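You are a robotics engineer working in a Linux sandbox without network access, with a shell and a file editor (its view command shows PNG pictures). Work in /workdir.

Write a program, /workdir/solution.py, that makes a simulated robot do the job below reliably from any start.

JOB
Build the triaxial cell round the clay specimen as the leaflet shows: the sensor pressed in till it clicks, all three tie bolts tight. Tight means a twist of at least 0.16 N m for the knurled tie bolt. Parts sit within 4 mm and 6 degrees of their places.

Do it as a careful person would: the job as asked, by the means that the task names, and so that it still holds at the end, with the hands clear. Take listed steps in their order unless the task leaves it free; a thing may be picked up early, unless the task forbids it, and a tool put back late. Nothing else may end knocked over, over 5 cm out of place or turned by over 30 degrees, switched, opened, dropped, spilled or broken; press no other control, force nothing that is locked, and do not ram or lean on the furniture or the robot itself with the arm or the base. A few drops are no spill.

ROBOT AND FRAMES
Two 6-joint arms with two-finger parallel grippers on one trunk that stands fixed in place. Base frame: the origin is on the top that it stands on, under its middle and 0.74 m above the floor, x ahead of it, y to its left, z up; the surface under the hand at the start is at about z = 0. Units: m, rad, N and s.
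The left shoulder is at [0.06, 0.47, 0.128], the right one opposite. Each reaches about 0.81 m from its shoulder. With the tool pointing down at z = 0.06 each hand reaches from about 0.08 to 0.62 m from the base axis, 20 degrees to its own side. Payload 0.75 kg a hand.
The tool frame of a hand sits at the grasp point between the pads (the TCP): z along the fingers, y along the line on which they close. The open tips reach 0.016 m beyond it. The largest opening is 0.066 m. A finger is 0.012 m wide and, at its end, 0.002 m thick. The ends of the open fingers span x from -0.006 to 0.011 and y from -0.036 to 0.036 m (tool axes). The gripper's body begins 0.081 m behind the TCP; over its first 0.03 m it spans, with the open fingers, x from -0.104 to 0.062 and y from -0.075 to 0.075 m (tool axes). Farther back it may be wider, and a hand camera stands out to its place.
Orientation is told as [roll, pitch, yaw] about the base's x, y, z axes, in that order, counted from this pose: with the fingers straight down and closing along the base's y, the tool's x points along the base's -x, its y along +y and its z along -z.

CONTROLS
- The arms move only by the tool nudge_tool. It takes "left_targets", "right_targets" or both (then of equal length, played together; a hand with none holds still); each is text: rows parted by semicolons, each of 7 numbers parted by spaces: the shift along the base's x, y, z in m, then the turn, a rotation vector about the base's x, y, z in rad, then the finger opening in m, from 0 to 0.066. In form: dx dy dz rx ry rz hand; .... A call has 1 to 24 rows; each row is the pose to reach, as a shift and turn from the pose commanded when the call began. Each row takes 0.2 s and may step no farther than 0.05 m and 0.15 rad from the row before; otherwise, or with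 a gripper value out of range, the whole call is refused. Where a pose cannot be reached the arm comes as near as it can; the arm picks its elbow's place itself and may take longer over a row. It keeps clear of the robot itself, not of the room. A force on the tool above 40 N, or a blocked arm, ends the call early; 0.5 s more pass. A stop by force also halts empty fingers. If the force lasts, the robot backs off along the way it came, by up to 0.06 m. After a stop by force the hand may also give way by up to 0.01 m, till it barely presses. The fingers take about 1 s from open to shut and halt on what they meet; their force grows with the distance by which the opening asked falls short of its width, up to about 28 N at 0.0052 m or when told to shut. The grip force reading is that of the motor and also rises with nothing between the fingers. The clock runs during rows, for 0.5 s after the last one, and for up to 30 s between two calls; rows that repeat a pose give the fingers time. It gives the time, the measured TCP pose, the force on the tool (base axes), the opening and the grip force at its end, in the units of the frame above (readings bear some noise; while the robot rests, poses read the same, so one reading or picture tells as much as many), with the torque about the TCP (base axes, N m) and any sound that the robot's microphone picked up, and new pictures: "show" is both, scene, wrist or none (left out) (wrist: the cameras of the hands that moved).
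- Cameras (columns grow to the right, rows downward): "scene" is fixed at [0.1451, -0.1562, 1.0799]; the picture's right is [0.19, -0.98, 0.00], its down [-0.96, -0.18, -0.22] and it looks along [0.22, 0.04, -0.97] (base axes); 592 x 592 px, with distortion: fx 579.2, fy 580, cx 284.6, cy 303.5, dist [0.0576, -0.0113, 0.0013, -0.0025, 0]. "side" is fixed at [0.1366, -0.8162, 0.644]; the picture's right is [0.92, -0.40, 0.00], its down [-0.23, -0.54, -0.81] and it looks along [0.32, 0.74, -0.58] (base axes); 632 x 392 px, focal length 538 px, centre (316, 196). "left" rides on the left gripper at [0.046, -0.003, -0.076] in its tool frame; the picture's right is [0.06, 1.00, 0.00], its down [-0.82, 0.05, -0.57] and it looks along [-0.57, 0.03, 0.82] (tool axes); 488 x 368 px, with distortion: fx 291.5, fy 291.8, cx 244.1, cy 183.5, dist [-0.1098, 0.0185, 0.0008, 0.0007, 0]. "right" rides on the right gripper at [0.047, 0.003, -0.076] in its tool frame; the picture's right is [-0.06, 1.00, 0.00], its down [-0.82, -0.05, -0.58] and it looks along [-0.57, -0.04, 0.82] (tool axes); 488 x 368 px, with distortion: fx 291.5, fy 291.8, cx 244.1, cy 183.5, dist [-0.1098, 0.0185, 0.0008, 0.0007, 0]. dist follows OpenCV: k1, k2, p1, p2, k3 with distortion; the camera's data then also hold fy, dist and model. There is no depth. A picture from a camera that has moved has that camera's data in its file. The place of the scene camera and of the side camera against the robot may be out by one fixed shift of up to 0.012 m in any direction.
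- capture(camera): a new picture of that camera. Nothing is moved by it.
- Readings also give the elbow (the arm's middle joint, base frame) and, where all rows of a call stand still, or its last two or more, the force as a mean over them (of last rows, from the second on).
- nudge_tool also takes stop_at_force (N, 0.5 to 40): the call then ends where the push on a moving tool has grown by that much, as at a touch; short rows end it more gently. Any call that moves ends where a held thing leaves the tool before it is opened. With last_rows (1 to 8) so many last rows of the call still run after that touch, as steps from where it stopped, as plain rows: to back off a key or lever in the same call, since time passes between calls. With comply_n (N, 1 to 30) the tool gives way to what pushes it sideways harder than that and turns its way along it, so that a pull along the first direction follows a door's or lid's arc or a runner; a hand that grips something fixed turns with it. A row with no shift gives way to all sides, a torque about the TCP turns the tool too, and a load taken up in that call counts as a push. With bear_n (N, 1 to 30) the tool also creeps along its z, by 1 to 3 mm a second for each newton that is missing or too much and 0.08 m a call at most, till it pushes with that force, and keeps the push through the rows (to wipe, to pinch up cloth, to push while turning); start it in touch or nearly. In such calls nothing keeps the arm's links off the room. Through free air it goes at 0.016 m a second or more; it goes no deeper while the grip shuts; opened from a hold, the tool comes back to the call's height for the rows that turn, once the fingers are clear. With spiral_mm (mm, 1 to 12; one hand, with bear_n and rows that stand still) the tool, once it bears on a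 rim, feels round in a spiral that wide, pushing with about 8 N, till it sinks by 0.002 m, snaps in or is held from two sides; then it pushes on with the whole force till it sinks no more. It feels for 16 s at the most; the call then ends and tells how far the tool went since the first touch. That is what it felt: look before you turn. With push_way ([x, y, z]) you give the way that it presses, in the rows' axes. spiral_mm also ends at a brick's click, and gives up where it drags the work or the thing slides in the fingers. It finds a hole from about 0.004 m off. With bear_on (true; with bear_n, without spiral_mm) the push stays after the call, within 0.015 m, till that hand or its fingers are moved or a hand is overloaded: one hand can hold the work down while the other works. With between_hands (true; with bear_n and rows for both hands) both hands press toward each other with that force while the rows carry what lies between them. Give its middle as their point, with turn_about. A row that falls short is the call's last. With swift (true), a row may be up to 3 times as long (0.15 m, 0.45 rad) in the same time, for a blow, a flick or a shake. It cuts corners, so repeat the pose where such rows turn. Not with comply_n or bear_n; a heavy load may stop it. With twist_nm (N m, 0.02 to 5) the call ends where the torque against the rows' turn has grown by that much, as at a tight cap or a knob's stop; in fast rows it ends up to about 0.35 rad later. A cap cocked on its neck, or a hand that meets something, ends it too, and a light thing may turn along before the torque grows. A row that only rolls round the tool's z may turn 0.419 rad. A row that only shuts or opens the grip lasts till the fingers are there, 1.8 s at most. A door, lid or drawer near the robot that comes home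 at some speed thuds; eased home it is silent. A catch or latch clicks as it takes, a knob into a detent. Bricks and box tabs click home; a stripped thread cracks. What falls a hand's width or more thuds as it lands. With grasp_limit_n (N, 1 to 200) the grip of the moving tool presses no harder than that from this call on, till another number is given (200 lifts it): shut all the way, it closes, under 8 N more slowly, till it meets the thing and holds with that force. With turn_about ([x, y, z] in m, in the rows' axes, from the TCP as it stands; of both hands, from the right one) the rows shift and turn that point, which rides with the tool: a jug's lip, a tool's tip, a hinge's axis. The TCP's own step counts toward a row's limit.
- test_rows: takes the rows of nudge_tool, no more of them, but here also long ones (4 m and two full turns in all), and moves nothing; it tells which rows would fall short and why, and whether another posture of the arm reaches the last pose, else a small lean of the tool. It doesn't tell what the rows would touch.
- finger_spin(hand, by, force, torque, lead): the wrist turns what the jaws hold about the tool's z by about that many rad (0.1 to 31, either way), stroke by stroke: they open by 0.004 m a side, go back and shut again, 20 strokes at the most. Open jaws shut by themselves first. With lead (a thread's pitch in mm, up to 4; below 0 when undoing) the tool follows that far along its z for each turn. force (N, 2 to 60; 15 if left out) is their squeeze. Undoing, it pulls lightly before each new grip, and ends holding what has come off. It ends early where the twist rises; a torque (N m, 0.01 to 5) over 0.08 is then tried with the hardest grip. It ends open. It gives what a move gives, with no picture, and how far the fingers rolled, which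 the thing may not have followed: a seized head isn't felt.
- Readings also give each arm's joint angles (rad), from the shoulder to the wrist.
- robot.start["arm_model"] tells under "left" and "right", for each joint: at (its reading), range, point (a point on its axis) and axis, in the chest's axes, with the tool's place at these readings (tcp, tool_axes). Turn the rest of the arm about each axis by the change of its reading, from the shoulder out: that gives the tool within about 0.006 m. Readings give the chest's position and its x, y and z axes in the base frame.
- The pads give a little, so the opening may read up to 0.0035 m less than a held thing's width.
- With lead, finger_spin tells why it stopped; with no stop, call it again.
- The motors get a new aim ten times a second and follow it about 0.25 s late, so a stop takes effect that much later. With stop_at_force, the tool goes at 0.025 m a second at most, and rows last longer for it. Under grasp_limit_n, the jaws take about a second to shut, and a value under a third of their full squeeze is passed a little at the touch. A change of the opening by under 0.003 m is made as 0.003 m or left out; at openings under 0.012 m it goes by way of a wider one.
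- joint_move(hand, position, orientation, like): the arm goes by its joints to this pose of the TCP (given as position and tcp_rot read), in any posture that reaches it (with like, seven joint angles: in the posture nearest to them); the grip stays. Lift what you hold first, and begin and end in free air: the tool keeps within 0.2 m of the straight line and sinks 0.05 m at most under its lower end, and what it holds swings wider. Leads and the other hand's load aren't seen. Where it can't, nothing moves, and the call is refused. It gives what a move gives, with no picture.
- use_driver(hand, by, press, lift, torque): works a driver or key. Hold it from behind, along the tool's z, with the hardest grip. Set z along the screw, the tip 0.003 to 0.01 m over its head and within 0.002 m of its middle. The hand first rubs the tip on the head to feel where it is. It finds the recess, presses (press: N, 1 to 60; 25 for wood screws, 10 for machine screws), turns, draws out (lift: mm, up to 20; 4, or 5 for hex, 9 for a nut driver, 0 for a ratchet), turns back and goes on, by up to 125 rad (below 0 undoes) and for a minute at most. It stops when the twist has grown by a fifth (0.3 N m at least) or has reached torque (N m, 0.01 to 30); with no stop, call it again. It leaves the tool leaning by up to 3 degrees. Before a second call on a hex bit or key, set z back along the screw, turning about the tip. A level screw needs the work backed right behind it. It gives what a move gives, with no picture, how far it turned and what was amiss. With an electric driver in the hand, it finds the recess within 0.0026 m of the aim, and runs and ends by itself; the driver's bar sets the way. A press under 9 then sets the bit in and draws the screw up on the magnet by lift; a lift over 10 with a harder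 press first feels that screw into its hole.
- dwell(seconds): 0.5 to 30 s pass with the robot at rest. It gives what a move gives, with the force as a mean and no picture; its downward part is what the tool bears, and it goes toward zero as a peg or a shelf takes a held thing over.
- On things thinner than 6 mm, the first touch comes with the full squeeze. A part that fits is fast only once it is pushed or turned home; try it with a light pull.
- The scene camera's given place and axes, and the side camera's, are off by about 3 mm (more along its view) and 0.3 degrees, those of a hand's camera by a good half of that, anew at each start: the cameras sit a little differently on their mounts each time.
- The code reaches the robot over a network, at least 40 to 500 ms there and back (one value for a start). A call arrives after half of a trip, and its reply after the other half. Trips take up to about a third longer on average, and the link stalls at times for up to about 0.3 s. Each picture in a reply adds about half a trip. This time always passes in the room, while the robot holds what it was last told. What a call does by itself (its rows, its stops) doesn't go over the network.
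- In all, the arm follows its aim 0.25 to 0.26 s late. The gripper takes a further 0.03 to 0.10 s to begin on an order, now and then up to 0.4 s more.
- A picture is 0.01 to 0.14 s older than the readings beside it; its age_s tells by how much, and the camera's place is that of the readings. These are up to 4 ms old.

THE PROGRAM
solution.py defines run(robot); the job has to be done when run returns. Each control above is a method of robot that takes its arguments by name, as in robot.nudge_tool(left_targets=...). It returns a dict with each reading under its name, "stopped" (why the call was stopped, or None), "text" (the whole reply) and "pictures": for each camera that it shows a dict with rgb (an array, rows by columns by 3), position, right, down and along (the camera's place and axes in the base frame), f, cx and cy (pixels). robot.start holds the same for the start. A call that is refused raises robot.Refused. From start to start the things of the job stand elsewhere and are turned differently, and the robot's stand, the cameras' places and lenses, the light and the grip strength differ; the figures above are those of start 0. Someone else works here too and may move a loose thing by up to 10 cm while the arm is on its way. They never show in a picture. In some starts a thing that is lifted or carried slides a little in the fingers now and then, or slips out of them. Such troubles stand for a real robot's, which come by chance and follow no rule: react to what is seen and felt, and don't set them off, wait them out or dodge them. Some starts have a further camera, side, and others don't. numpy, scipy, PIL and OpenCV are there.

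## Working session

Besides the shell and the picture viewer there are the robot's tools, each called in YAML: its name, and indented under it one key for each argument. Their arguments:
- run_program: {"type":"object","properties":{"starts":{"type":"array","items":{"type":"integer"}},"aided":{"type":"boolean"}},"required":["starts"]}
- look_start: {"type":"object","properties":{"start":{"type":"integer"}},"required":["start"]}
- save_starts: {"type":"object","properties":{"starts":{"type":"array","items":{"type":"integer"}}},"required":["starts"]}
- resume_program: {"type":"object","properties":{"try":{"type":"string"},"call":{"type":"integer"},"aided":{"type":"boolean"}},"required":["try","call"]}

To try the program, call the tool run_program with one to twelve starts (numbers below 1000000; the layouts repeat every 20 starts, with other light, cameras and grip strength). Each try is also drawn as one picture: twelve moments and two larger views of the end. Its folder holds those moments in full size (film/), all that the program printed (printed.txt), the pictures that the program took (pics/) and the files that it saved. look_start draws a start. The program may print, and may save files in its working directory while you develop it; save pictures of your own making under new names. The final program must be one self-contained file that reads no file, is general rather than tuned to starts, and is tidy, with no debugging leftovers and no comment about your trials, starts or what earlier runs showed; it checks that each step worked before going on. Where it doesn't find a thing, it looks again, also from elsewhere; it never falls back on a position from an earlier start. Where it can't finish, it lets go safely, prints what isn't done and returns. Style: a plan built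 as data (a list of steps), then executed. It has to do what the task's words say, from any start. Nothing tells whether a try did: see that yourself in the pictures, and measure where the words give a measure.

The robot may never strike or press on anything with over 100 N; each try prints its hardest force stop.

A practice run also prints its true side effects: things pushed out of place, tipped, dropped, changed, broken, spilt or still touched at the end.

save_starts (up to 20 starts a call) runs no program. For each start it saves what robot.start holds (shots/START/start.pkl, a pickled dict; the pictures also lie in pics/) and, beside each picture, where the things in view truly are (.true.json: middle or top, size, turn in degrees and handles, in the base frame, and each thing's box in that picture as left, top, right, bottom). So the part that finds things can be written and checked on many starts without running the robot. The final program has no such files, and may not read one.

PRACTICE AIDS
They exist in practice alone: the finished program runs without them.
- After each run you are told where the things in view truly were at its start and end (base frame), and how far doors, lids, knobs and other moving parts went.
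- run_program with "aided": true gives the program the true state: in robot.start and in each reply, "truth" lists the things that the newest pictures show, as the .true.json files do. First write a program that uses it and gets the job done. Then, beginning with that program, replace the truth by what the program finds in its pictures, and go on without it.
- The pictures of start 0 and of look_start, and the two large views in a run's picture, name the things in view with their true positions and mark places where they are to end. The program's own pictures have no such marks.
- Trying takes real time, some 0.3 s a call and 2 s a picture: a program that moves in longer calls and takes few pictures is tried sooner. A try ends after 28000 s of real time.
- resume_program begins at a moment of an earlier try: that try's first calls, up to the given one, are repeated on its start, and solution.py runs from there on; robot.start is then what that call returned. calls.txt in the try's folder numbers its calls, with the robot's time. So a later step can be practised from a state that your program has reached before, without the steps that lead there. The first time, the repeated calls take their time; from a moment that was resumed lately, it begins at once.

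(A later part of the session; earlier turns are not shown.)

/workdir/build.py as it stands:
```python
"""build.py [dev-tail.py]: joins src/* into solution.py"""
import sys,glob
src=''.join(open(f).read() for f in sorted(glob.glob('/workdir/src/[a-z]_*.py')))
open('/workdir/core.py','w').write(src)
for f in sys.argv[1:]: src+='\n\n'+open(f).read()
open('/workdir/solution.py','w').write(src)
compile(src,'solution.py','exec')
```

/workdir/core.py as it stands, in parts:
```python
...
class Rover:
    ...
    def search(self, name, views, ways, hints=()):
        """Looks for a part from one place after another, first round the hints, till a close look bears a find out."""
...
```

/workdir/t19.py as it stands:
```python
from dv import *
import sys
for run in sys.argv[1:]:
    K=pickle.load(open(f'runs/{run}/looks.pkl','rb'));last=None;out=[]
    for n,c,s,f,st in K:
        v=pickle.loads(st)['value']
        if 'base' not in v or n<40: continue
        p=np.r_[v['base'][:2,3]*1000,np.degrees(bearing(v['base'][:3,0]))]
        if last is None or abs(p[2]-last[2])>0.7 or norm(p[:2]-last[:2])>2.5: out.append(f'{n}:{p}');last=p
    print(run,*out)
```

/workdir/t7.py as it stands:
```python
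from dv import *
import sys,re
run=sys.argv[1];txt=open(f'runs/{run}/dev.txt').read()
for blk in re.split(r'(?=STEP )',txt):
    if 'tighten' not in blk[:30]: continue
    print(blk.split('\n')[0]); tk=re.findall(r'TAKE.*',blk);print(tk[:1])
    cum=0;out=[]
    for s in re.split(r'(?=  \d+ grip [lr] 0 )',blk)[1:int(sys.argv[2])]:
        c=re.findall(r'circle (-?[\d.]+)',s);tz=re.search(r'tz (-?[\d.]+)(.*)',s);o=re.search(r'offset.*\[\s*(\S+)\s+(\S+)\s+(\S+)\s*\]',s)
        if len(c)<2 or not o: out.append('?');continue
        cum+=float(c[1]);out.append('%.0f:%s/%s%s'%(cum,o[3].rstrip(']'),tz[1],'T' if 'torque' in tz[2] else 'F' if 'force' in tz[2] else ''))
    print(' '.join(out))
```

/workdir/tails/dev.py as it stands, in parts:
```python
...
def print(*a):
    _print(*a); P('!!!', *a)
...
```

run_program:
  starts: [306,307,308,309,316,317,318,319,320,322,330,334]

```text
start 306: the program ran to its end; ended at 2929 s after 1212 calls; force stops 0; side effects: none; picture: runs/027_start306/film.png
truly, at the start (base frame, m): triaxial cell base middle [0.474, -0.037, 0.021], turned 4.0 degrees; porous stone middle [0.306, -0.075, 0.004], turned 31.0 degrees; clay specimen middle [0.284, 0.164, 0.035], turned 159.0 degrees; porous stone middle [0.444, 0.157, 0.004], turned -60.0 degrees; loading cap middle [0.514, 0.124, 0.008], turned 84.0 degrees; clear tube middle [0.268, 0.021, 0.066], turned 123.0 degrees; head plate middle [0.458, 0.358, 0.018], turned -13.0 degrees; loading ram middle [0.496, -0.329, 0.038], turned -137.0 degrees; pressure sensor middle [0.473, -0.268, 0.012], turned -133.0 degrees; knurled tie bolt middle [0.388, -0.253, 0.095], turned -113.0 degrees; knurled tie bolt middle [0.357, -0.327, 0.095], turned -113.0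 degrees; knurled tie bolt middle [0.326, -0.401, 0.095], turned -113.0 degrees; bolt rack middle [0.319, -0.311, 0.024], turned -113.0 degrees
truly, at the end (base frame, m): triaxial cell base middle [0.474, -0.037, 0.021], turned 4.0 degrees; porous stone middle [0.473, -0.01, 0.046], turned 26.0 degrees; clay specimen middle [0.472, -0.012, 0.085], turned -155.0 degrees; porous stone middle [0.473, -0.012, 0.124], turned -106.0 degrees; loading cap middle [0.472, -0.012, 0.136], turned 100.0 degrees; clear tube middle [0.473, -0.011, 0.09], turned 78.0 degrees; head plate middle [0.473, -0.011, 0.168], turned 4.0 degrees; loading ram middle [0.473, -0.011, 0.181], turned -160.0 degrees; pressure sensor middle [0.48, -0.12, 0.054], turned 82.0 degrees; knurled tie bolt middle [0.469, 0.035, 0.111], turned -5.0 degrees; knurled tie bolt middle [0.434, -0.036, 0.111], turned -86.0 degrees; knurled tie bolt middle [0.514, -0.031, 0.111], turned -34.0 degrees; bolt rack middle [0.319, -0.311, 0.024], turned -113.0 degrees
calls 46 120 154 184 220 257 288 320 366 407 459 688 920 1175 1212

start 307: the program ran to its end; ended at 2511 s after 1003 calls; force stops 0; side effects: none; picture: runs/027_start307/film.png
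truly, at the start (base frame, m): triaxial cell base middle [0.322, -0.016, 0.021], turned -110.0 degrees; porous stone middle [0.036, 0.111, 0.004], turned 17.0 degrees; clay specimen middle [0.113, 0.25, 0.035], turned -114.0 degrees; porous stone middle [0.106, 0.047, 0.004], turned -5.0 degrees; loading cap middle [0.178, 0.403, 0.008], turned 105.0 degrees; clear tube middle [0.452, 0.176, 0.066], turned -71.0 degrees; head plate middle [0.281, 0.202, 0.018], turned 78.0 degrees; loading ram middle [0.241, -0.251, 0.038], turned 115.0 degrees; pressure sensor middle [0.5, -0.036, 0.012], turned -154.0 degrees; knurled tie bolt middle [0.483, -0.21, 0.095], turned -89.0 degrees; knurled tie bolt middle [0.484, -0.29, 0.095], turned -89.0 degrees; knurled tie bolt middle [0.485, -0.37, 0.095], turned -89.0 degrees; bolt rack middle [0.443, -0.291, 0.024], turned -89.0 degrees; leaflet middle [0.659, 0.006, 0.133], turned -94.0 degrees
truly, at the end (base frame, m): triaxial cell base middle [0.322, -0.016, 0.021], turned -110.0 degrees; porous stone middle [0.347, -0.025, 0.046], turned 7.0 degrees; clay specimen middle [0.347, -0.027, 0.085], turned -95.0 degrees; porous stone middle [0.347, -0.026, 0.124], turned -75.0 degrees; loading cap middle [0.347, -0.026, 0.136], turned -127.0 degrees; clear tube middle [0.347, -0.026, 0.09], turned -91.0 degrees; head plate middle [0.347, -0.026, 0.168], turned 10.0 degrees; loading ram middle [0.347, -0.026, 0.181], turned 105.0 degrees; pressure sensor middle [0.244, 0.013, 0.054], turned -28.0 degrees; knurled tie bolt middle [0.39, -0.041, 0.111], turned -37.0 degrees; knurled tie bolt middle [0.339, 0.02, 0.111], turned 8.0 degrees; knurled tie bolt middle [0.312, -0.055, 0.111], turned -76.0 degrees
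calls 46 80 114 148 182 214 250 282 336 395 438 638 845 961 1003

start 308: the program ran to its end; ended at 1856 s after 867 calls; force stops 0; side effects: none; picture: runs/027_start308/film.png
truly, at the start (base frame, m): triaxial cell base middle [0.26, -0.032, 0.021], turned -171.0 degrees; porous stone middle [0.058, 0.178, 0.004], turned -28.0 degrees; clay specimen middle [0.044, 0.097, 0.035], turned 101.0 degrees; porous stone middle [0.14, 0.148, 0.004], turned 159.0 degrees; loading cap middle [0.354, 0.174, 0.008], turned -76.0 degrees; clear tube middle [0.279, 0.154, 0.066], turned -13.0 degrees; head plate middle [0.465, 0.324, 0.018], turned 8.0 degrees; loading ram middle [0.277, -0.43, 0.038], turned -170.0 degrees; pressure sensor middle [0.446, -0.07, 0.012], turned 33.0 degrees; knurled tie bolt middle [0.376, -0.195, 0.095], turned -91.0 degrees; knurled tie bolt middle [0.375, -0.275, 0.095], turned -91.0 degrees; knurled tie bolt middle [0.374, -0.355, 0.095], turned -91.0 degrees; bolt rack middle [0.334, -0.275, 0.024], turned -91.0 degrees; leaflet middle [0.617, -0.06, 0.133], turned -89.0 degrees
truly, at the end (base frame, m): triaxial cell base middle [0.26, -0.032, 0.021], turned -171.0 degrees; porous stone middle [0.266, -0.058, 0.124], turned 21.0 degrees; clay specimen middle [0.266, -0.058, 0.085], turned 110.0 degrees; porous stone middle [0.266, -0.058, 0.046], turned -100.0 degrees; loading cap middle [0.264, -0.058, 0.136], turned 2.0 degrees; clear tube middle [0.265, -0.058, 0.09], turned -14.0 degrees; head plate middle [0.265, -0.058, 0.168], turned -51.0 degrees; loading ram middle [0.265, -0.057, 0.181], turned -160.0 degrees; pressure sensor middle [0.247, 0.05, 0.054], turned 129.0 degrees; knurled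 tie bolt middle [0.272, -0.104, 0.111], turned -34.0 degrees; knurled tie bolt middle [0.3, -0.029, 0.111], turned -138.0 degrees; knurled tie bolt middle [0.222, -0.042, 0.111], turned 26.0 degrees; bolt rack middle [0.334, -0.275, 0.024], turned -91.0 degrees
stack stone 1: the stone 1 is not where it was
find again stone 1 99
calls 49 92 134 165 199 230 265 299 340 387 428 546 722 830 867

start 309: the program ran to its end; ended at 2102 s after 903 calls; force stops 0; side effects: none; picture: runs/027_start309/film.png
truly, at the start (base frame, m): triaxial cell base middle [0.364, -0.094, 0.021], turned -91.0 degrees; porous stone middle [0.311, 0.065, 0.004], turned 17.0 degrees; clay specimen middle [0.116, 0.197, 0.035], turned -50.0 degrees; porous stone middle [0.118, 0.054, 0.004], turned -173.0 degrees; loading cap middle [0.126, -0.022, 0.008], turned -54.0 degrees; clear tube middle [0.347, 0.214, 0.066], turned 32.0 degrees; head plate middle [0.233, 0.336, 0.018], turned -178.0 degrees; loading ram middle [0.519, -0.29, 0.038], turned 34.0 degrees; pressure sensor middle [0.236, -0.344, 0.012], turned 110.0 degrees; knurled tie bolt middle [0.441, -0.26, 0.095], turned -90.0 degrees; knurled tie bolt middle [0.441, -0.34, 0.095], turned -90.0 degrees; knurled tie bolt middle [0.441, -0.42, 0.095], turned -90.0 degrees; bolt rack middle [0.4, -0.34, 0.024], turned -90.0 degrees; leaflet middle [0.623, -0.012, 0.133], turned -91.0 degrees
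truly, at the end (base frame, m): triaxial cell base middle [0.364, -0.094, 0.021], turned -91.0 degrees; porous stone middle [0.391, -0.094, 0.124], turned -34.0 degrees; clay specimen middle [0.392, -0.095, 0.085], turned -71.0 degrees; porous stone middle [0.391, -0.094, 0.046], turned 176.0 degrees; loading cap middle [0.389, -0.096, 0.136], turned -124.0 degrees; clear tube middle [0.391, -0.094, 0.09], turned -18.0 degrees; head plate middle [0.391, -0.094, 0.168], turned -91.0 degrees; loading ram middle [0.391, -0.094, 0.181], turned 53.0 degrees; pressure sensor middle [0.281, -0.092, 0.054], turned 119.0 degrees; knurled tie bolt middle [0.437, -0.095, 0.111], turned -61.0 degrees; knurled tie bolt middle [0.368, -0.054, 0.111], turned -1.0 degrees; knurled tie bolt middle [0.367, -0.134, 0.111], turned -31.0 degrees; bolt rack middle [0.4, -0.34, 0.024], turned -90.0 degrees
calls 48 81 116 163 197 229 266 297 342 393 434 609 771 867 903

start 316: the program ran to its end; ended at 1979 s after 933 calls; force stops 0; side effects: none; picture: runs/027_start316/film.png
truly, at the start (base frame, m): triaxial cell base middle [0.339, -0.089, 0.021], turned -90.0 degrees; porous stone middle [0.092, -0.038, 0.004], turned 97.0 degrees; clay specimen middle [0.502, -0.01, 0.035], turned 130.0 degrees; porous stone middle [0.457, 0.163, 0.004], turned -153.0 degrees; loading cap middle [0.146, 0.218, 0.008], turned 169.0 degrees; clear tube middle [0.278, 0.072, 0.066], turned -100.0 degrees; head plate middle [0.294, 0.24, 0.018], turned 144.0 degrees; loading ram middle [0.513, -0.156, 0.038], turned -144.0 degrees; pressure sensor middle [0.291, -0.272, 0.012], turned -68.0 degrees; knurled tie bolt middle [0.507, -0.289, 0.095], turned -106.0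 degrees; knurled tie bolt middle [0.486, -0.366, 0.095], turned -106.0 degrees; knurled tie bolt middle [0.464, -0.443, 0.095], turned -106.0 degrees
truly, at the end (base frame, m): triaxial cell base middle [0.338, -0.089, 0.021], turned -90.0 degrees; porous stone middle [0.364, -0.09, 0.046], turned -133.0 degrees; clay specimen middle [0.366, -0.089, 0.085], turned 130.0 degrees; porous stone middle [0.365, -0.089, 0.124], turned -142.0 degrees; loading cap middle [0.365, -0.086, 0.136], turned 139.0 degrees; clear tube middle [0.364, -0.089, 0.09], turned -98.0 degrees; head plate middle [0.364, -0.089, 0.168], turned 151.0 degrees; loading ram middle [0.364, -0.088, 0.181], turned -117.0 degrees; pressure sensor middle [0.255, -0.09, 0.054], turned 60.0 degrees; knurled tie bolt middle [0.411, -0.089, 0.111], turned -87.0 degrees; knurled tie bolt middle [0.342, -0.049, 0.111], turned -60.0 degrees; knurled tie bolt middle [0.342, -0.129, 0.111], turned -27.0 degrees; bolt rack middle [0.446, -0.355, 0.024], turned -106.0 degrees
fit ram: the ram has left the hand
find again ram 892
calls 45 89 123 159 191 224 268 301 355 401 444 619 777 876 933

start 317: the program ran to its end; ended at 2071 s after 894 calls; force stops 1, the hardest at 40 N; side effects: none; picture: runs/027_start317/film.png
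truly, at the start (base frame, m): triaxial cell base middle [0.38, -0.078, 0.021], turned 180.0 degrees; porous stone middle [0.121, 0.17, 0.004], turned 112.0 degrees; clay specimen middle [0.201, -0.027, 0.035], turned 110.0 degrees; porous stone middle [0.234, 0.101, 0.004], turned -94.0 degrees; loading cap middle [0.104, 0.036, 0.008], turned 14.0 degrees; clear tube middle [0.465, 0.196, 0.066], turned 69.0 degrees; head plate middle [0.339, 0.238, 0.018], turned 16.0 degrees; loading ram middle [0.245, -0.272, 0.038], turned 107.0 degrees; pressure sensor middle [0.359, -0.419, 0.02], turned -19.0 degrees; knurled tie bolt middle [0.481, -0.289, 0.095], turned -119.0 degrees; knurled tie bolt middle [0.442, -0.359, 0.095], turned -119.0 degrees; knurled tie bolt middle [0.403, -0.429, 0.095], turned -119.0 degrees; bolt rack middle [0.406, -0.339, 0.024], turned -119.0 degrees; leaflet middle [0.672, -0.078, 0.133], turned -90.0 degrees
truly, at the end (base frame, m): triaxial cell base middle [0.379, -0.076, 0.021], turned 178.0 degrees; porous stone middle [0.378, -0.101, 0.046], turned 80.0 degrees; clay specimen middle [0.378, -0.1, 0.085], turned 88.0 degrees; porous stone middle [0.378, -0.102, 0.124], turned -78.0 degrees; loading cap middle [0.378, -0.102, 0.136], turned -62.0 degrees; clear tube middle [0.378, -0.103, 0.09], turned 9.0 degrees; head plate middle [0.378, -0.103, 0.168], turned -63.0 degrees; loading ram middle [0.377, -0.103, 0.181], turned 84.0 degrees; pressure sensor middle [0.383, 0.008, 0.054], turned 169.0 degrees; knurled tie bolt middle [0.376, -0.148, 0.111], turned -63.0 degrees; knurled tie bolt middle [0.419, -0.081, 0.111], turned -106.0 degrees; knurled tie bolt middle [0.339, -0.078, 0.111], turned -3.0 degrees; bolt rack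 middle [0.406, -0.339, 0.024], turned -119.0 degrees
calls 48 86 122 163 196 226 264 299 342 388 431 542 745 856 894

start 318: the program ran to its end; ended at 1848 s after 872 calls; force stops 0; side effects: none; picture: runs/027_start318/film.png
truly, at the start (base frame, m): triaxial cell base middle [0.203, -0.048, 0.021], turned 176.0 degrees; porous stone middle [0.449, -0.1, 0.004], turned 11.0 degrees; clay specimen middle [0.389, -0.117, 0.035], turned 97.0 degrees; porous stone middle [0.223, 0.188, 0.004], turned 107.0 degrees; loading cap middle [0.431, 0.35, 0.008], turned -102.0 degrees; clear tube middle [0.301, 0.165, 0.066], turned 19.0 degrees; head plate middle [0.092, 0.287, 0.018], turned -157.0 degrees; loading ram middle [0.249, -0.316, 0.038], turned -90.0 degrees; pressure sensor middle [0.459, -0.499, 0.012], turned 102.0 degrees; knurled tie bolt middle [0.485, -0.262, 0.095], turned -104.0 degrees; knurled tie bolt middle [0.466, -0.34, 0.095], turned -104.0 degrees; knurled tie bolt middle [0.447, -0.418, 0.095], turned -104.0 degrees; bolt rack middle [0.426, -0.33, 0.024], turned -104.0 degrees; leaflet middle [0.66, -0.127, 0.133], turned -95.0 degrees
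truly, at the end (base frame, m): triaxial cell base middle [0.19, -0.04, 0.021], turned 165.0 degrees; porous stone middle [0.184, -0.065, 0.124], turned 66.0 degrees; clay specimen middle [0.183, -0.065, 0.085], turned 102.0 degrees; porous stone middle [0.183, -0.065, 0.046], turned -57.0 degrees; loading cap middle [0.184, -0.065, 0.136], turned 163.0 degrees; clear tube middle [0.183, -0.065, 0.09], turned -39.0 degrees; head plate middle [0.183, -0.065, 0.168], turned -75.0 degrees; loading ram middle [0.183, -0.065, 0.181], turned -86.0 degrees; pressure sensor middle [0.212, 0.041, 0.054], turned -152.0 degrees; knurled tie bolt middle [0.171, -0.11, 0.111], turned -44.0 degrees; knurled tie bolt middle [0.228, -0.054, 0.111], turned -13.0 degrees; knurled tie bolt middle [0.151, -0.033, 0.111], turned 6.0 degrees; bolt rack middle [0.426, -0.33, 0.024], turned -104.0 degrees
tighten bolt 3: the bolt 3 cannot be followed on its way down
tighten bolt 3: the bolt 3 is not where it was
tighten bolt 3: the bolt 3 is not where it was
find again base 791
calls 51 96 138 171 208 238 280 311 355 402 448 560 669 835 872

start 319: the program ran to its end; ended at 2811 s after 1219 calls; force stops 0; side effects: none; picture: runs/027_start319/film.png
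truly, at the start (base frame, m): triaxial cell base middle [0.424, -0.047, 0.021], turned -95.0 degrees; porous stone middle [0.519, 0.346, 0.004], turned 26.0 degrees; clay specimen middle [0.593, 0.217, 0.035], turned -129.0 degrees; porous stone middle [0.351, 0.337, 0.004], turned 100.0 degrees; loading cap middle [0.295, 0.142, 0.008], turned 128.0 degrees; clear tube middle [0.17, 0.215, 0.066], turned 36.0 degrees; head plate middle [0.45, 0.221, 0.018], turned 9.0 degrees; loading ram middle [0.238, -0.312, 0.038], turned 61.0 degrees; pressure sensor middle [0.412, -0.288, 0.02], turned 64.0 degrees; knurled tie bolt middle [0.515, -0.232, 0.095], turned -92.0 degrees; knurled tie bolt middle [0.513, -0.313, 0.095], turned -92.0 degrees; knurled tie bolt middle [0.511, -0.393, 0.095], turned -92.0 degrees; bolt rack middle [0.472, -0.311, 0.024], turned -92.0 degrees; leaflet middle [0.671, -0.118, 0.133], turned -87.0 degrees
truly, at the end (base frame, m): triaxial cell base middle [0.424, -0.047, 0.021], turned -95.0 degrees; porous stone middle [0.451, -0.047, 0.124], turned -22.0 degrees; clay specimen middle [0.451, -0.048, 0.085], turned -154.0 degrees; porous stone middle [0.45, -0.049, 0.046], turned 25.0 degrees; loading cap middle [0.45, -0.048, 0.136], turned 113.0 degrees; clear tube middle [0.45, -0.049, 0.09], turned 0.0 degrees; head plate middle [0.45, -0.049, 0.168], turned 25.0 degrees; loading ram middle [0.45, -0.049, 0.181], turned 33.0 degrees; pressure sensor middle [0.34, -0.04, 0.054], turned 165.0 degrees; knurled tie bolt middle [0.496, -0.053, 0.111], turned -3.0 degrees; knurled tie bolt middle [0.43, -0.007, 0.111], turned -23.0 degrees; knurled tie bolt middle [0.424, -0.087, 0.111], turned -48.0 degrees
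stack stone 2: the stone 2 is not where it was
find again stone 2 188
calls 50 118 151 180 232 271 312 348 399 445 488 730 979 1167 1219

start 320: the program ran to its end; ended at 2122 s after 1040 calls; force stops 1, the hardest at 40 N; side effects: none; picture: runs/027_start320/film.png
truly, at the start (base frame, m): triaxial cell base middle [0.457, -0.101, 0.021], turned 176.0 degrees; porous stone middle [0.239, -0.092, 0.004], turned 119.0 degrees; clay specimen middle [0.32, 0.24, 0.035], turned -28.0 degrees; porous stone middle [0.295, -0.016, 0.004], turned 157.0 degrees; loading cap middle [0.247, 0.26, 0.008], turned 69.0 degrees; clear tube middle [0.404, 0.082, 0.066], turned -60.0 degrees; head plate middle [0.485, 0.267, 0.018], turned -127.0 degrees; loading ram middle [0.209, -0.146, 0.038], turned -76.0 degrees; pressure sensor middle [0.192, -0.293, 0.012], turned 92.0 degrees; knurled tie bolt middle [0.494, -0.294, 0.095], turned -96.0 degrees; knurled tie bolt middle [0.486, -0.374, 0.095], turned -96.0 degrees; knurled tie bolt middle [0.477, -0.453, 0.095], turned -96.0 degrees; bolt rack middle [0.444, -0.37, 0.024], turned -96.0 degrees; leaflet middle [0.708, -0.154, 0.133], turned -93.0 degrees
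truly, at the end (base frame, m): triaxial cell base middle [0.456, -0.101, 0.021], turned 176.0 degrees; porous stone middle [0.455, -0.128, 0.046], turned -66.0 degrees; clay specimen middle [0.455, -0.128, 0.085], turned -83.0 degrees; porous stone middle [0.456, -0.129, 0.124], turned 103.0 degrees; loading cap middle [0.455, -0.127, 0.136], turned 115.0 degrees; clear tube middle [0.455, -0.128, 0.09], turned -83.0 degrees; head plate middle [0.455, -0.128, 0.168], turned 176.0 degrees; loading ram middle [0.455, -0.127, 0.181], turned 19.0 degrees; pressure sensor middle [0.462, -0.018, 0.054], turned 108.0 degrees; knurled tie bolt middle [0.451, -0.174, 0.111], turned -54.0 degrees; knurled tie bolt middle [0.496, -0.108, 0.111], turned -24.0 degrees; knurled tie bolt middle [0.416, -0.102, 0.111], turned -4.0 degrees; bolt rack middle [0.444, -0.37, 0.024], turned -96.0 degrees
fit head: the head is not to be seen on its seat
find again head 304
calls 45 89 120 151 183 219 262 340 382 433 482 617 828 998 1040

start 322: the program ran to its end; ended at 2255 s after 1098 calls; force stops 0; side effects: none; picture: runs/027_start322/film.png
truly, at the start (base frame, m): triaxial cell base middle [0.414, -0.072, 0.021], turned -78.0 degrees; porous stone middle [0.149, -0.066, 0.004], turned -172.0 degrees; clay specimen middle [0.239, -0.109, 0.035], turned 3.0 degrees; porous stone middle [0.216, -0.043, 0.004], turned -22.0 degrees; loading cap middle [0.195, 0.157, 0.008], turned -55.0 degrees; clear tube middle [0.49, 0.122, 0.066], turned -17.0 degrees; head plate middle [0.526, 0.261, 0.018], turned 19.0 degrees; loading ram middle [0.587, -0.403, 0.038], turned 66.0 degrees; pressure sensor middle [0.18, -0.259, 0.012], turned 114.0 degrees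; knurled tie bolt middle [0.444, -0.305, 0.095], turned -89.0 degrees; knurled tie bolt middle [0.446, -0.385, 0.095], turned -89.0 degrees; knurled tie bolt middle [0.448, -0.465, 0.095], turned -89.0 degrees; bolt rack middle [0.404, -0.386, 0.024], turned -89.0 degrees; leaflet middle [0.682, -0.096, 0.133], turned -89.0 degrees
truly, at the end (base frame, m): triaxial cell base middle [0.415, -0.072, 0.021], turned -78.0 degrees; porous stone middle [0.441, -0.067, 0.046], turned -138.0 degrees; clay specimen middle [0.441, -0.066, 0.085], turned -15.0 degrees; porous stone middle [0.442, -0.066, 0.124], turned -60.0 degrees; loading cap middle [0.44, -0.066, 0.136], turned -122.0 degrees; clear tube middle [0.441, -0.067, 0.09], turned -54.0 degrees; head plate middle [0.441, -0.067, 0.168], turned 42.0 degrees; loading ram middle [0.441, -0.067, 0.181], turned 88.0 degrees; pressure sensor middle [0.333, -0.09, 0.054], turned 160.0 degrees; knurled tie bolt middle [0.485, -0.057, 0.111], turned -26.0 degrees; knurled tie bolt middle [0.41, -0.033, 0.111], turned 13.0 degrees; knurled tie bolt middle [0.427, -0.11, 0.111], turned -20.0 degrees; bolt rack middle [0.404, -0.386, 0.024], turned -89.0 degrees
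calls 46 110 158 189 217 253 289 321 381 428 475 712 896 1059 1098

start 330: the program ran to its end; ended at 1840 s after 878 calls; force stops 0; side effects: none; picture: runs/027_start330/film.png
truly, at the start (base frame, m): triaxial cell base middle [0.333, -0.1, 0.021], turned -90.0 degrees; porous stone middle [0.509, -0.094, 0.004], turned 102.0 degrees; clay specimen middle [0.155, 0.249, 0.035], turned 32.0 degrees; porous stone middle [0.351, 0.128, 0.004], turned -98.0 degrees; loading cap middle [0.061, 0.098, 0.008], turned -162.0 degrees; clear tube middle [0.264, 0.076, 0.066], turned -86.0 degrees; head plate middle [0.516, 0.269, 0.018], turned 170.0 degrees; loading ram middle [0.197, -0.136, 0.038], turned 172.0 degrees; pressure sensor middle [0.311, -0.288, 0.012], turned 171.0 degrees; knurled tie bolt middle [0.483, -0.296, 0.095], turned -98.0 degrees; knurled tie bolt middle [0.471, -0.376, 0.095], turned -98.0 degrees; knurled tie bolt middle [0.46, -0.455, 0.095], turned -98.0 degrees; leaflet middle [0.654, -0.168, 0.133], turned -91.0 degrees; bolt rack middle [0.43, -0.37, 0.024], turned -98.0 degrees
truly, at the end (base frame, m): triaxial cell base middle [0.334, -0.1, 0.021], turned -90.0 degrees; porous stone middle [0.36, -0.1, 0.124], turned 171.0 degrees; clay specimen middle [0.36, -0.101, 0.085], turned 67.0 degrees; porous stone middle [0.358, -0.1, 0.046], turned -68.0 degrees; loading cap middle [0.36, -0.101, 0.136], turned -161.0 degrees; clear tube middle [0.359, -0.1, 0.09], turned -96.0 degrees; head plate middle [0.36, -0.101, 0.168], turned 150.0 degrees; loading ram middle [0.36, -0.101, 0.181], turned 159.0 degrees; pressure sensor middle [0.25, -0.1, 0.054], turned -160.0 degrees; knurled tie bolt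 middle [0.406, -0.1, 0.111], turned -111.0 degrees; knurled tie bolt middle [0.337, -0.06, 0.111], turned -87.0 degrees; knurled tie bolt middle [0.337, -0.14, 0.111], turned -30.0 degrees; bolt rack middle [0.43, -0.37, 0.024], turned -98.0 degrees
start bolt 2: the bolt 2 has left the hand
find again bolt 2 354
calls 46 80 126 156 193 228 265 300 341 401 447 612 741 841 878

start 334: the program ran to its end; ended at 1912 s after 809 calls; force stops 0; side effects: none; picture: runs/027_start334/film.png
truly, at the start (base frame, m): triaxial cell base middle [0.219, -0.005, 0.021], turned 84.0 degrees; porous stone middle [0.46, -0.075, 0.004], turned -58.0 degrees; clay specimen middle [0.478, 0.123, 0.035], turned 118.0 degrees; porous stone middle [0.382, -0.056, 0.004], turned -150.0 degrees; loading cap middle [0.22, 0.288, 0.008], turned -7.0 degrees; clear tube middle [0.36, 0.229, 0.066], turned -95.0 degrees; head plate middle [0.473, 0.254, 0.018], turned -7.0 degrees; loading ram middle [0.275, -0.4, 0.038], turned 179.0 degrees; pressure sensor middle [0.214, -0.278, 0.012], turned 19.0 degrees; knurled tie bolt middle [0.377, -0.176, 0.095], turned -86.0 degrees; knurled tie bolt middle [0.383, -0.256, 0.095], turned -86.0 degrees; knurled tie bolt middle [0.388, -0.336, 0.095], turned -86.0 degrees; bolt rack middle [0.341, -0.259, 0.024], turned -86.0 degrees; leaflet middle [0.615, -0.05, 0.133], turned -90.0 degrees
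truly, at the end (base frame, m): triaxial cell base middle [0.218, -0.003, 0.021], turned 79.0 degrees; porous stone middle [0.192, 0.002, 0.046], turned 31.0 degrees; clay specimen middle [0.192, 0.002, 0.085], turned 66.0 degrees; porous stone middle [0.193, 0.002, 0.124], turned -52.0 degrees; loading cap middle [0.193, 0.001, 0.136], turned -9.0 degrees; clear tube middle [0.192, 0.002, 0.09], turned -136.0 degrees; head plate middle [0.192, 0.002, 0.168], turned -41.0 degrees; loading ram middle [0.192, 0.002, 0.181], turned -152.0 degrees; pressure sensor middle [0.3, -0.019, 0.054], turned 158.0 degrees; knurled tie bolt middle [0.147, 0.01, 0.111], turned -11.0 degrees; knurled tie bolt middle [0.208, -0.042, 0.111], turned -26.0 degrees; knurled tie bolt middle [0.222, 0.036, 0.111], turned -11.0 degrees
calls 48 83 116 147 180 221 256 287 337 384 432 537 656 767 809
```

```bash
cd /workdir; grep -n -i "force\|out of reach" runs/027_*/dev.txt | cut -c1-150; python3 build.py; python3 t19.py 027_start318 027_start334 027_start317; python3 t7.py 027_start318 40; awk '/^STEP 12/,/^STEP 13/' runs/027_start318/dev.txt | grep -n "" | sed -n '55,135p' | cut -c1-140
```

```text
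runs/027_start317/dev.txt:974:  837 move r 16 rows t=1953 miss [  3.4 -12.6   1.2] tz 0.07 stopped in row 18 (right hand): the force on the tool passe
runs/027_start320/dev.txt:331:  292 move l 1 rows t=513 miss [ 0.4  0.7 -4.7] stopped in row 4 (left hand): the force on the tool passed its limit at 
027_start318 40:[203.9 -66.6 176. ] 48:[203.5 -70.6 176.1] 527:[203.  -70.1 176.8] 675:[202.9 -69.8 176. ] 771:[201.7 -68.7 174.1] 772:[202.1 -65.9 173.9] 780:[200.  -65.9 172.8] 799:[185.1 -60.8 164.9]
027_start334 40:[205.8  -4.9  83.7] 528:[205.3  -4.5  82.5] 535:[204.2  -3.6  80.8] 765:[203.9  -1.8  79.3]
027_start317 41:[ 379.1 -103.9  179.7] 583:[ 378.8 -103.5 -180. ] 584:[ 378.8 -103.4  179.9] 591:[ 378.8 -103.4 -180. ] 592:[ 378.6 -103.5  179.9] 617:[ 379.  -103.4 -180. ] 618:[ 378.9 -103.5  180. ] 641:[ 378.8 -103.6 -180. ] 642:[ 378.9 -103.5  179.9] 649:[ 378.9 -103.5 -180. ] 650:[ 379.  -103.5  180. ] 657:[ 379.  -103.4 -180. ] 658:[ 378.9 -103.4  179.9] 751:[ 379.3 -103.4 -179.9] 763:[ 379.2 -103.5  180. ] 841:[ 377.6 -102.4  177.7]
STEP 10 tighten bolt 1 call 448 cpu 91 mem 366
['TAKE bolt 1 right cost 1.3 o41 [157.6  -0. ]']
6:5.8/0.05 11:4.8/0.05 17:3.9/0.05 23:3./0.03 28:2.2/0.06 34:1.2/0.06 35:1./0.17 36:0.9/0.09 38:0.9/0.20 39:0.9/0.36 40:0.9/0.17
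STEP 11 tighten bolt 2 call 560 cpu 98 mem 366
['TAKE bolt 2 right cost 1.4 o41 [150.1 -15. ]']
6:5.8/0.01 11:4.9/0.05 17:4./-0.03 22:3.1/0.08 28:2.3/0.01 33:1.6/0.02 35:1.3/-0.02 36:1.2/0.08 37:1.1/0.16 38:1.1/0.01 40:1.1/-0.04 41:1./0.19
STEP 12 tighten bolt 3 call 669 cpu 105 mem 366
['TAKE bolt 3 right cost 1.4 o41 [99.9  0. ]']
5:6.2/0.03 9:5.4/0.08 14:4.6/0.03 19:3.7/0.03 23:3.1/0.05 28:2.2/0.04 33:1.5/0.07 34:1.2/0.05 35:1./0.28 37:0.7/0.30 38:0.7/-0.01 39:1.1/0.20 40:1./0.30 42:1./0.28 43:0.9/0.20
55:     circle 4.65 
56:  723 move r 32 rows t=1522 miss [-0.4  0.8  0.6] 
57:  724 look right ok: hd sr b1 b3  
58:  725 look left ok: be hd te b1 b2 b3  
59:     offset bolt 3 [0.1 0.1 3.1] lean 0.0 
60:  726 move r 1 rows t=1524 miss [-0.8 -0.3 -0.1] 
61:  727 grip r 0 -> 26.9 24.6 
62:     circle -4.65 
63:  729 move r 41 rows t=1536 miss [-0.2 -0.6 -0.5] tz 0.04 
64:  730 grip r 41 -> 40.9 0.0 
65:     circle 4.64 
66:  733 move r 32 rows t=1551 miss [0.2 0.1 0.6] 
67:  734 look right ok: hd sr b1 b3  
68:  735 look left ok: be hd te b1 b2 b3  
69:     offset bolt 3 [0.1 0.1 2.2] lean 0.0 
70:  736 grip r 0 -> 26.9 26.0 
71:     circle -4.65 
72:  738 move r 41 rows t=1564 miss [-0.3 -0.8  1.1] tz 0.07 
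73:  739 grip r 41 -> 41.0 0.1 
74:     circle 4.65 
75:  742 move r 32 rows t=1580 miss [-0.1  0.7  1.4] 
76:  743 look right ok: hd sr b1 b3  
77:  744 look left ok: be hd te b1 b2 b3  
78:     offset bolt 3 [0.1 0.1 1.5] lean 0.0 
79:  745 move r 1 rows t=1582 miss [-0.2 -0.7 -0.1] 
80:  746 grip r 0 -> 27.099999999999998 23.2 
81:     circle -1.47 
82:  747 move r 15 rows t=1588 miss [ 0.1 -0.4  0.6] tz 0.05 
83:  748 grip r 41 -> 41.099999999999994 0.0 
84:     circle 1.46 
85:  749 move r 13 rows t=1593 miss [0.  0.5 1.1] 
86:  750 look right ok: hd sr b1 b3  
87:  751 look left ok: be hd te b1 b2 b3  
88:     offset bolt 3 [0.1 0.1 1.2] lean 0.0 
89:  752 move r 1 rows t=1595 miss [-0.   0.1  0.3] 
90:  753 grip r 0 -> 26.8 24.0 
91:     circle -1.30 
92:  754 move r 14 rows t=1601 miss [0.1 0.1 0.4] tz 0.28 
93:  755 grip r 41 -> 41.4 0.0 
94:     circle 1.29 
95:  756 move r 12 rows t=1606 miss [-0.3  0.2  1.9] 
96:  757 look right ok: hd sr b1 b3  
97:  758 look left ok: be hd te b1 b2 b3  
98:     offset bolt 3 [0.1 0.1 1. ] lean 0.0 
99:  759 grip r 0 -> 26.9 25.7 
100:     circle -1.30 
101:  760 move r 14 rows t=1613 miss [-1.3 -5.1  2.2] tz 0.30 
102:  761 grip r 41 -> 40.9 0.0 
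103:     circle 1.29 
104:  762 move r 11 rows t=1619 miss [-0.4  0.4  2.6] 
105:  763 look right ok: sr  BAD head bolt 1 bolt 3
106:  764 look left ok: be hd b2 b3  BAD tube
107:     offset bolt 3 [0.1 0.1 0.7] lean 0.0 
108:  765 move r 1 rows t=1621 miss [-0.   0.9  0.6] 
109:  766 grip r 0 -> 26.4 25.5 
110:     circle -1.30 
111:  768 move r 14 rows t=1627 miss [-8.2 -5.   3.3] tz -0.01 stopped in row 16 (right hand): the held thing left the tool; the commanded p
112:  769 grip r 41 -> 41.300000000000004 0.1 
113:     circle 1.28 
114:  770 move r 11 rows t=1633 miss [1.1 1.5 1.9] 
115:  771 look right ok: sr  BAD head bolt 1 bolt 3
116:  772 look left ok: te  BAD base head bolt 2 bolt 3
117:     offset bolt 3 [0.1 0.1 0.7] lean 0.0 UNSEEN
118:!!! tighten bolt 3: the bolt 3 cannot be followed on its way down
119:  773 grip r 41 -> 41.6 1.6 
120:  774 move r 7 rows t=1638 miss [ 0.2  1.5 -0.2] 
121:  775 look scene ok: sr rm b2  BAD base
122:     ARC 3.55
123:  776 move l 17 rows t=1645 miss [ 1.1  1.4 -1.3] 
124:TAKE bolt 3 right cost 1.6 o41 [36.4  7.6]
125:  778 move l 37 rows t=1655 miss [-0.2 -0.7 -0.5] 
126:  779 move r 8 rows t=1659 miss [-1.1  1.9 -0.7] 
127:  780 look right ok: sr  BAD head bolt 2 bolt 3
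128:!!! tighten bolt 3: the bolt 3 is not where it was
129:  781 grip r 41 -> 41.300000000000004 0.0 
130:  782 move r 8 rows t=1664 miss [ 0.4 -0.4  0.5] 
131:  783 look scene ok: sr  BAD base
132:     ARC 5.65
133:  785 move l 22 rows t=1673 miss [-1.1 -1.4 -1. ] 
134:TAKE bolt 3 right cost 1.9 o41 [156.1 -15. ]
135:  787 move r 13 rows t=1679 miss [ 0.5  0.2 -0.4] 
```

```bash
cd /workdir && cat > t20.py <<'E'
import re,glob,sys,numpy as np
np.set_printoptions(precision=2,suppress=True,linewidth=200)
R=[]
for f in sorted(sum([glob.glob(f'runs/{p}_*/dev.txt') for p in sys.argv[1:]],[])):
  for blk in re.split(r'(?=STEP )',open(f).read()):
    if 'tighten' not in blk[:30]: continue
    cum=0;rows=[]
    for s in re.split(r'(?=  \d+ grip [lr] 0 )',blk)[1:]:
        c=re.findall(r'circle (-?[\d.]+)',s);m=re.search(r'miss \[([^]]*)\] tz (-?[\d.]+)',s);o=re.search(r'offset.*\[\s*(\S+)\s+(\S+)\s+([^\s\]]+)\s*\]',s)
        if len(c)<2 or not o: continue
        cum+=float(c[1]);d=np.array(m[1].split(),float);rows.append((cum,-float(c[0]),np.hypot(*d[:2]),float(m[2]),float(o[3]),int(f[14:17])))
    rows=np.array(rows);R.append(rows)
A=np.vstack(R);q=lambda x:np.percentile(x,[5,25,50,75,95,100])
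for lo,hi in((0,32),(32,34.05),(34.05,35.5),(35.5,36.8),(36.8,38.1),(38.1,39.4),(39.4,60)):
    s=A[(A[:,0]>lo)&(A[:,0]<=hi)];print(lo,hi,len(s),'miss',q(s[:,2]),'tz',q(s[:,3]))
# where the sinking ends, by a broken line
K=[]
for r in R:
    r=r[r[:,0]>22];ks=np.arange(30,42,.1);e=[np.var(r[:,4]+np.minimum(r[:,0],k)/2/np.pi) for k in ks];K.append(ks[np.argmin(e)])
print('knee',q(K),np.sort(K)[-8:],'ends',q([r[-1,0] for r in R]))
for s in sorted(set(A[:,5])):
    x=A[(A[:,5]==s)&(A[:,0]>37)];print(int(s),'%.1f/%.2f'%(np.median(x[:,2]),np.percentile(x[:,3],75)),end=' | ')
E
python3 t20.py 025 026 027; echo; sed -n 322,372p runs/027_start320/dev.txt | cut -c1-140
```

```text
0 32 1081 miss [0.2  0.41 0.64 1.   1.7  2.52] tz [-0.19 -0.06  0.03  0.11  0.21  0.33]
32 34.05 125 miss [0.2  0.3  0.63 0.89 1.36 2.84] tz [-0.18 -0.02  0.04  0.1   0.2   0.35]
34.05 35.5 105 miss [0.2  0.36 0.54 0.81 1.33 2.06] tz [-0.12  0.    0.1   0.25  0.39  0.5 ]
35.5 36.8 102 miss [ 0.22  0.51  0.78  1.27  8.71 13.58] tz [0.   0.12 0.21 0.31 0.42 0.51]
36.8 38.1 102 miss [ 0.2   0.55  0.83  1.71 10.63 13.37] tz [0.03 0.16 0.23 0.35 0.43 0.54]
38.1 39.4 102 miss [ 0.2   0.42  0.78  1.35  9.8  18.44] tz [0.03 0.16 0.24 0.33 0.44 0.48]
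39.4 60 137 miss [ 0.19  0.5   0.81  1.3  10.16 19.58] tz [0.06 0.14 0.25 0.33 0.41 0.51]
knee [34.6 35.7 36.1 36.6 37.6 40.7] [37.4 37.5 37.6 37.7 38.2 39.1 40.  40.7] ends [40.09 40.44 40.49 40.75 41.76 43.97]
204 0.9/0.40 | 206 0.8/0.34 | 207 0.6/0.35 | 208 0.7/0.38 | 209 1.3/0.34 | 211 1.0/0.20 | 213 0.7/0.38 | 216 1.3/0.24 | 217 0.4/0.32 | 218 0.7/0.46 | 300 0.6/0.32 | 301 0.7/0.38 | 302 0.7/0.33 | 303 0.9/0.32 | 304 0.6/0.28 | 305 1.0/0.25 | 306 0.7/0.41 | 307 1.3/0.39 | 308 0.6/0.39 | 309 0.7/0.34 | 310 0.7/0.18 | 311 1.3/0.26 | 312 1.4/0.31 | 313 1.0/0.23 | 314 5.9/0.28 | 315 1.3/0.22 | 316 0.7/0.28 | 317 0.5/0.42 | 318 0.8/0.22 | 319 0.6/0.37 | 320 0.7/0.35 | 322 0.7/0.34 | 330 0.7/0.25 | 334 2.1/0.33 | 
  284 look right ok: be hd te b1  
     offset head [ 1.1  0.  20.2] lean 0.0 
  285 move l 2 rows t=505 miss [-0.2 -0.7 -8.6] 
  286 move l 2 rows t=507 miss [-0.1 -0.1 -5.6] 
  287 move l 1 rows t=508 miss [ 1.   0.9 -8.2] 
  288 look left ok: hd  
  289 look right ok: be hd te b1  
     offset head [0.9 1.4 4.5] lean 0.6 
  290 move l 2 rows t=511 miss [ 2.   0.9 -0.7] 
  292 move l 1 rows t=513 miss [ 0.4  0.7 -4.7] stopped in row 4 (left hand): the force on the tool passed its limit at 40 N (the readings a
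  293 look left ok: hd  
  294 look right ok: be hd te b1  
     offset head [0.6 1.2 8.3] lean 0.6 
  295 move l 1 rows t=514 miss [ 0.5  0.4 -0.7] 
  296 look left ok: hd  
  297 look right ok: be hd te b1  
     offset head [ 0.3  0.6 12. ] lean 0.2 
     LOWER
  298 move l 3 rows t=517 miss [ 0.4 -1.2  3.2] tz -0.02 
  299 look left ok: hd  
  300 look right ok: be hd te b1  
     offset head [ 0.6 -1.2  1.4] lean 0.4 
  301 grip l 42 -> 41.6 0.0 
  302 move l 8 rows t=522 miss [-1.   1.  11.3] 
  303 look left ok: b1 b2 b3  BAD head
  304 look right ok: be te b1  BAD head
     offset head [ 1.  -1.5  9.1] lean 1.2 UNSEEN
!!! fit head: the head is not to be seen on its seat
!!! find again head 304
  305 look scene ok: be rm  BAD tube
  306 move r 12 rows t=527 miss [-0.8 -0.9  1.8] 
  307 look right ok: be hd sr b1  
     FOUND head [ 462.8 -123.7  149.8] lean 0
  308 look scene ok: be hd rm b2 b3  
TAKE head right cost 1.4 o50 [ 5.5 22.5]
  310 move l 28 rows t=536 miss [-0.4 -0.7  2.8] 
  311 move r 7 rows t=539 miss [ 0.1  0.6 -0.8] 
  312 look right ok: hd  
  313 move r 5 rows t=542 miss [-0.1  1.1 -1.6] 
  314 look right ok: hd  
  315 move r 1 rows t=543 miss [-0.4  0.4  0.4] 
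  316 move r 3 rows t=545 miss [-0.3  0.8 -1. ] tz -0.03 
  317 look right ok: hd  
  318 grip r 0 -> 27.5 32.4 
  319 move r 2 rows t=549 miss [1.  0.6 0.9] tz 0.01 
  320 move r 2 rows t=550 miss [0.8 0.4 1. ] tz 0.04 
  321 look right ok: hd  
     offset head [ 1.4 -0.2 22.9] lean 0.3 
     in hand vs plan [ 0.3  0.2  1.1 -2.2  1.6 -1.3]
  323 move l 31 rows t=559 miss [-0.6 -0.5  3.1] 
  324 move r 2 rows t=561 miss [ 0.6 -0.3  0.1] 
```

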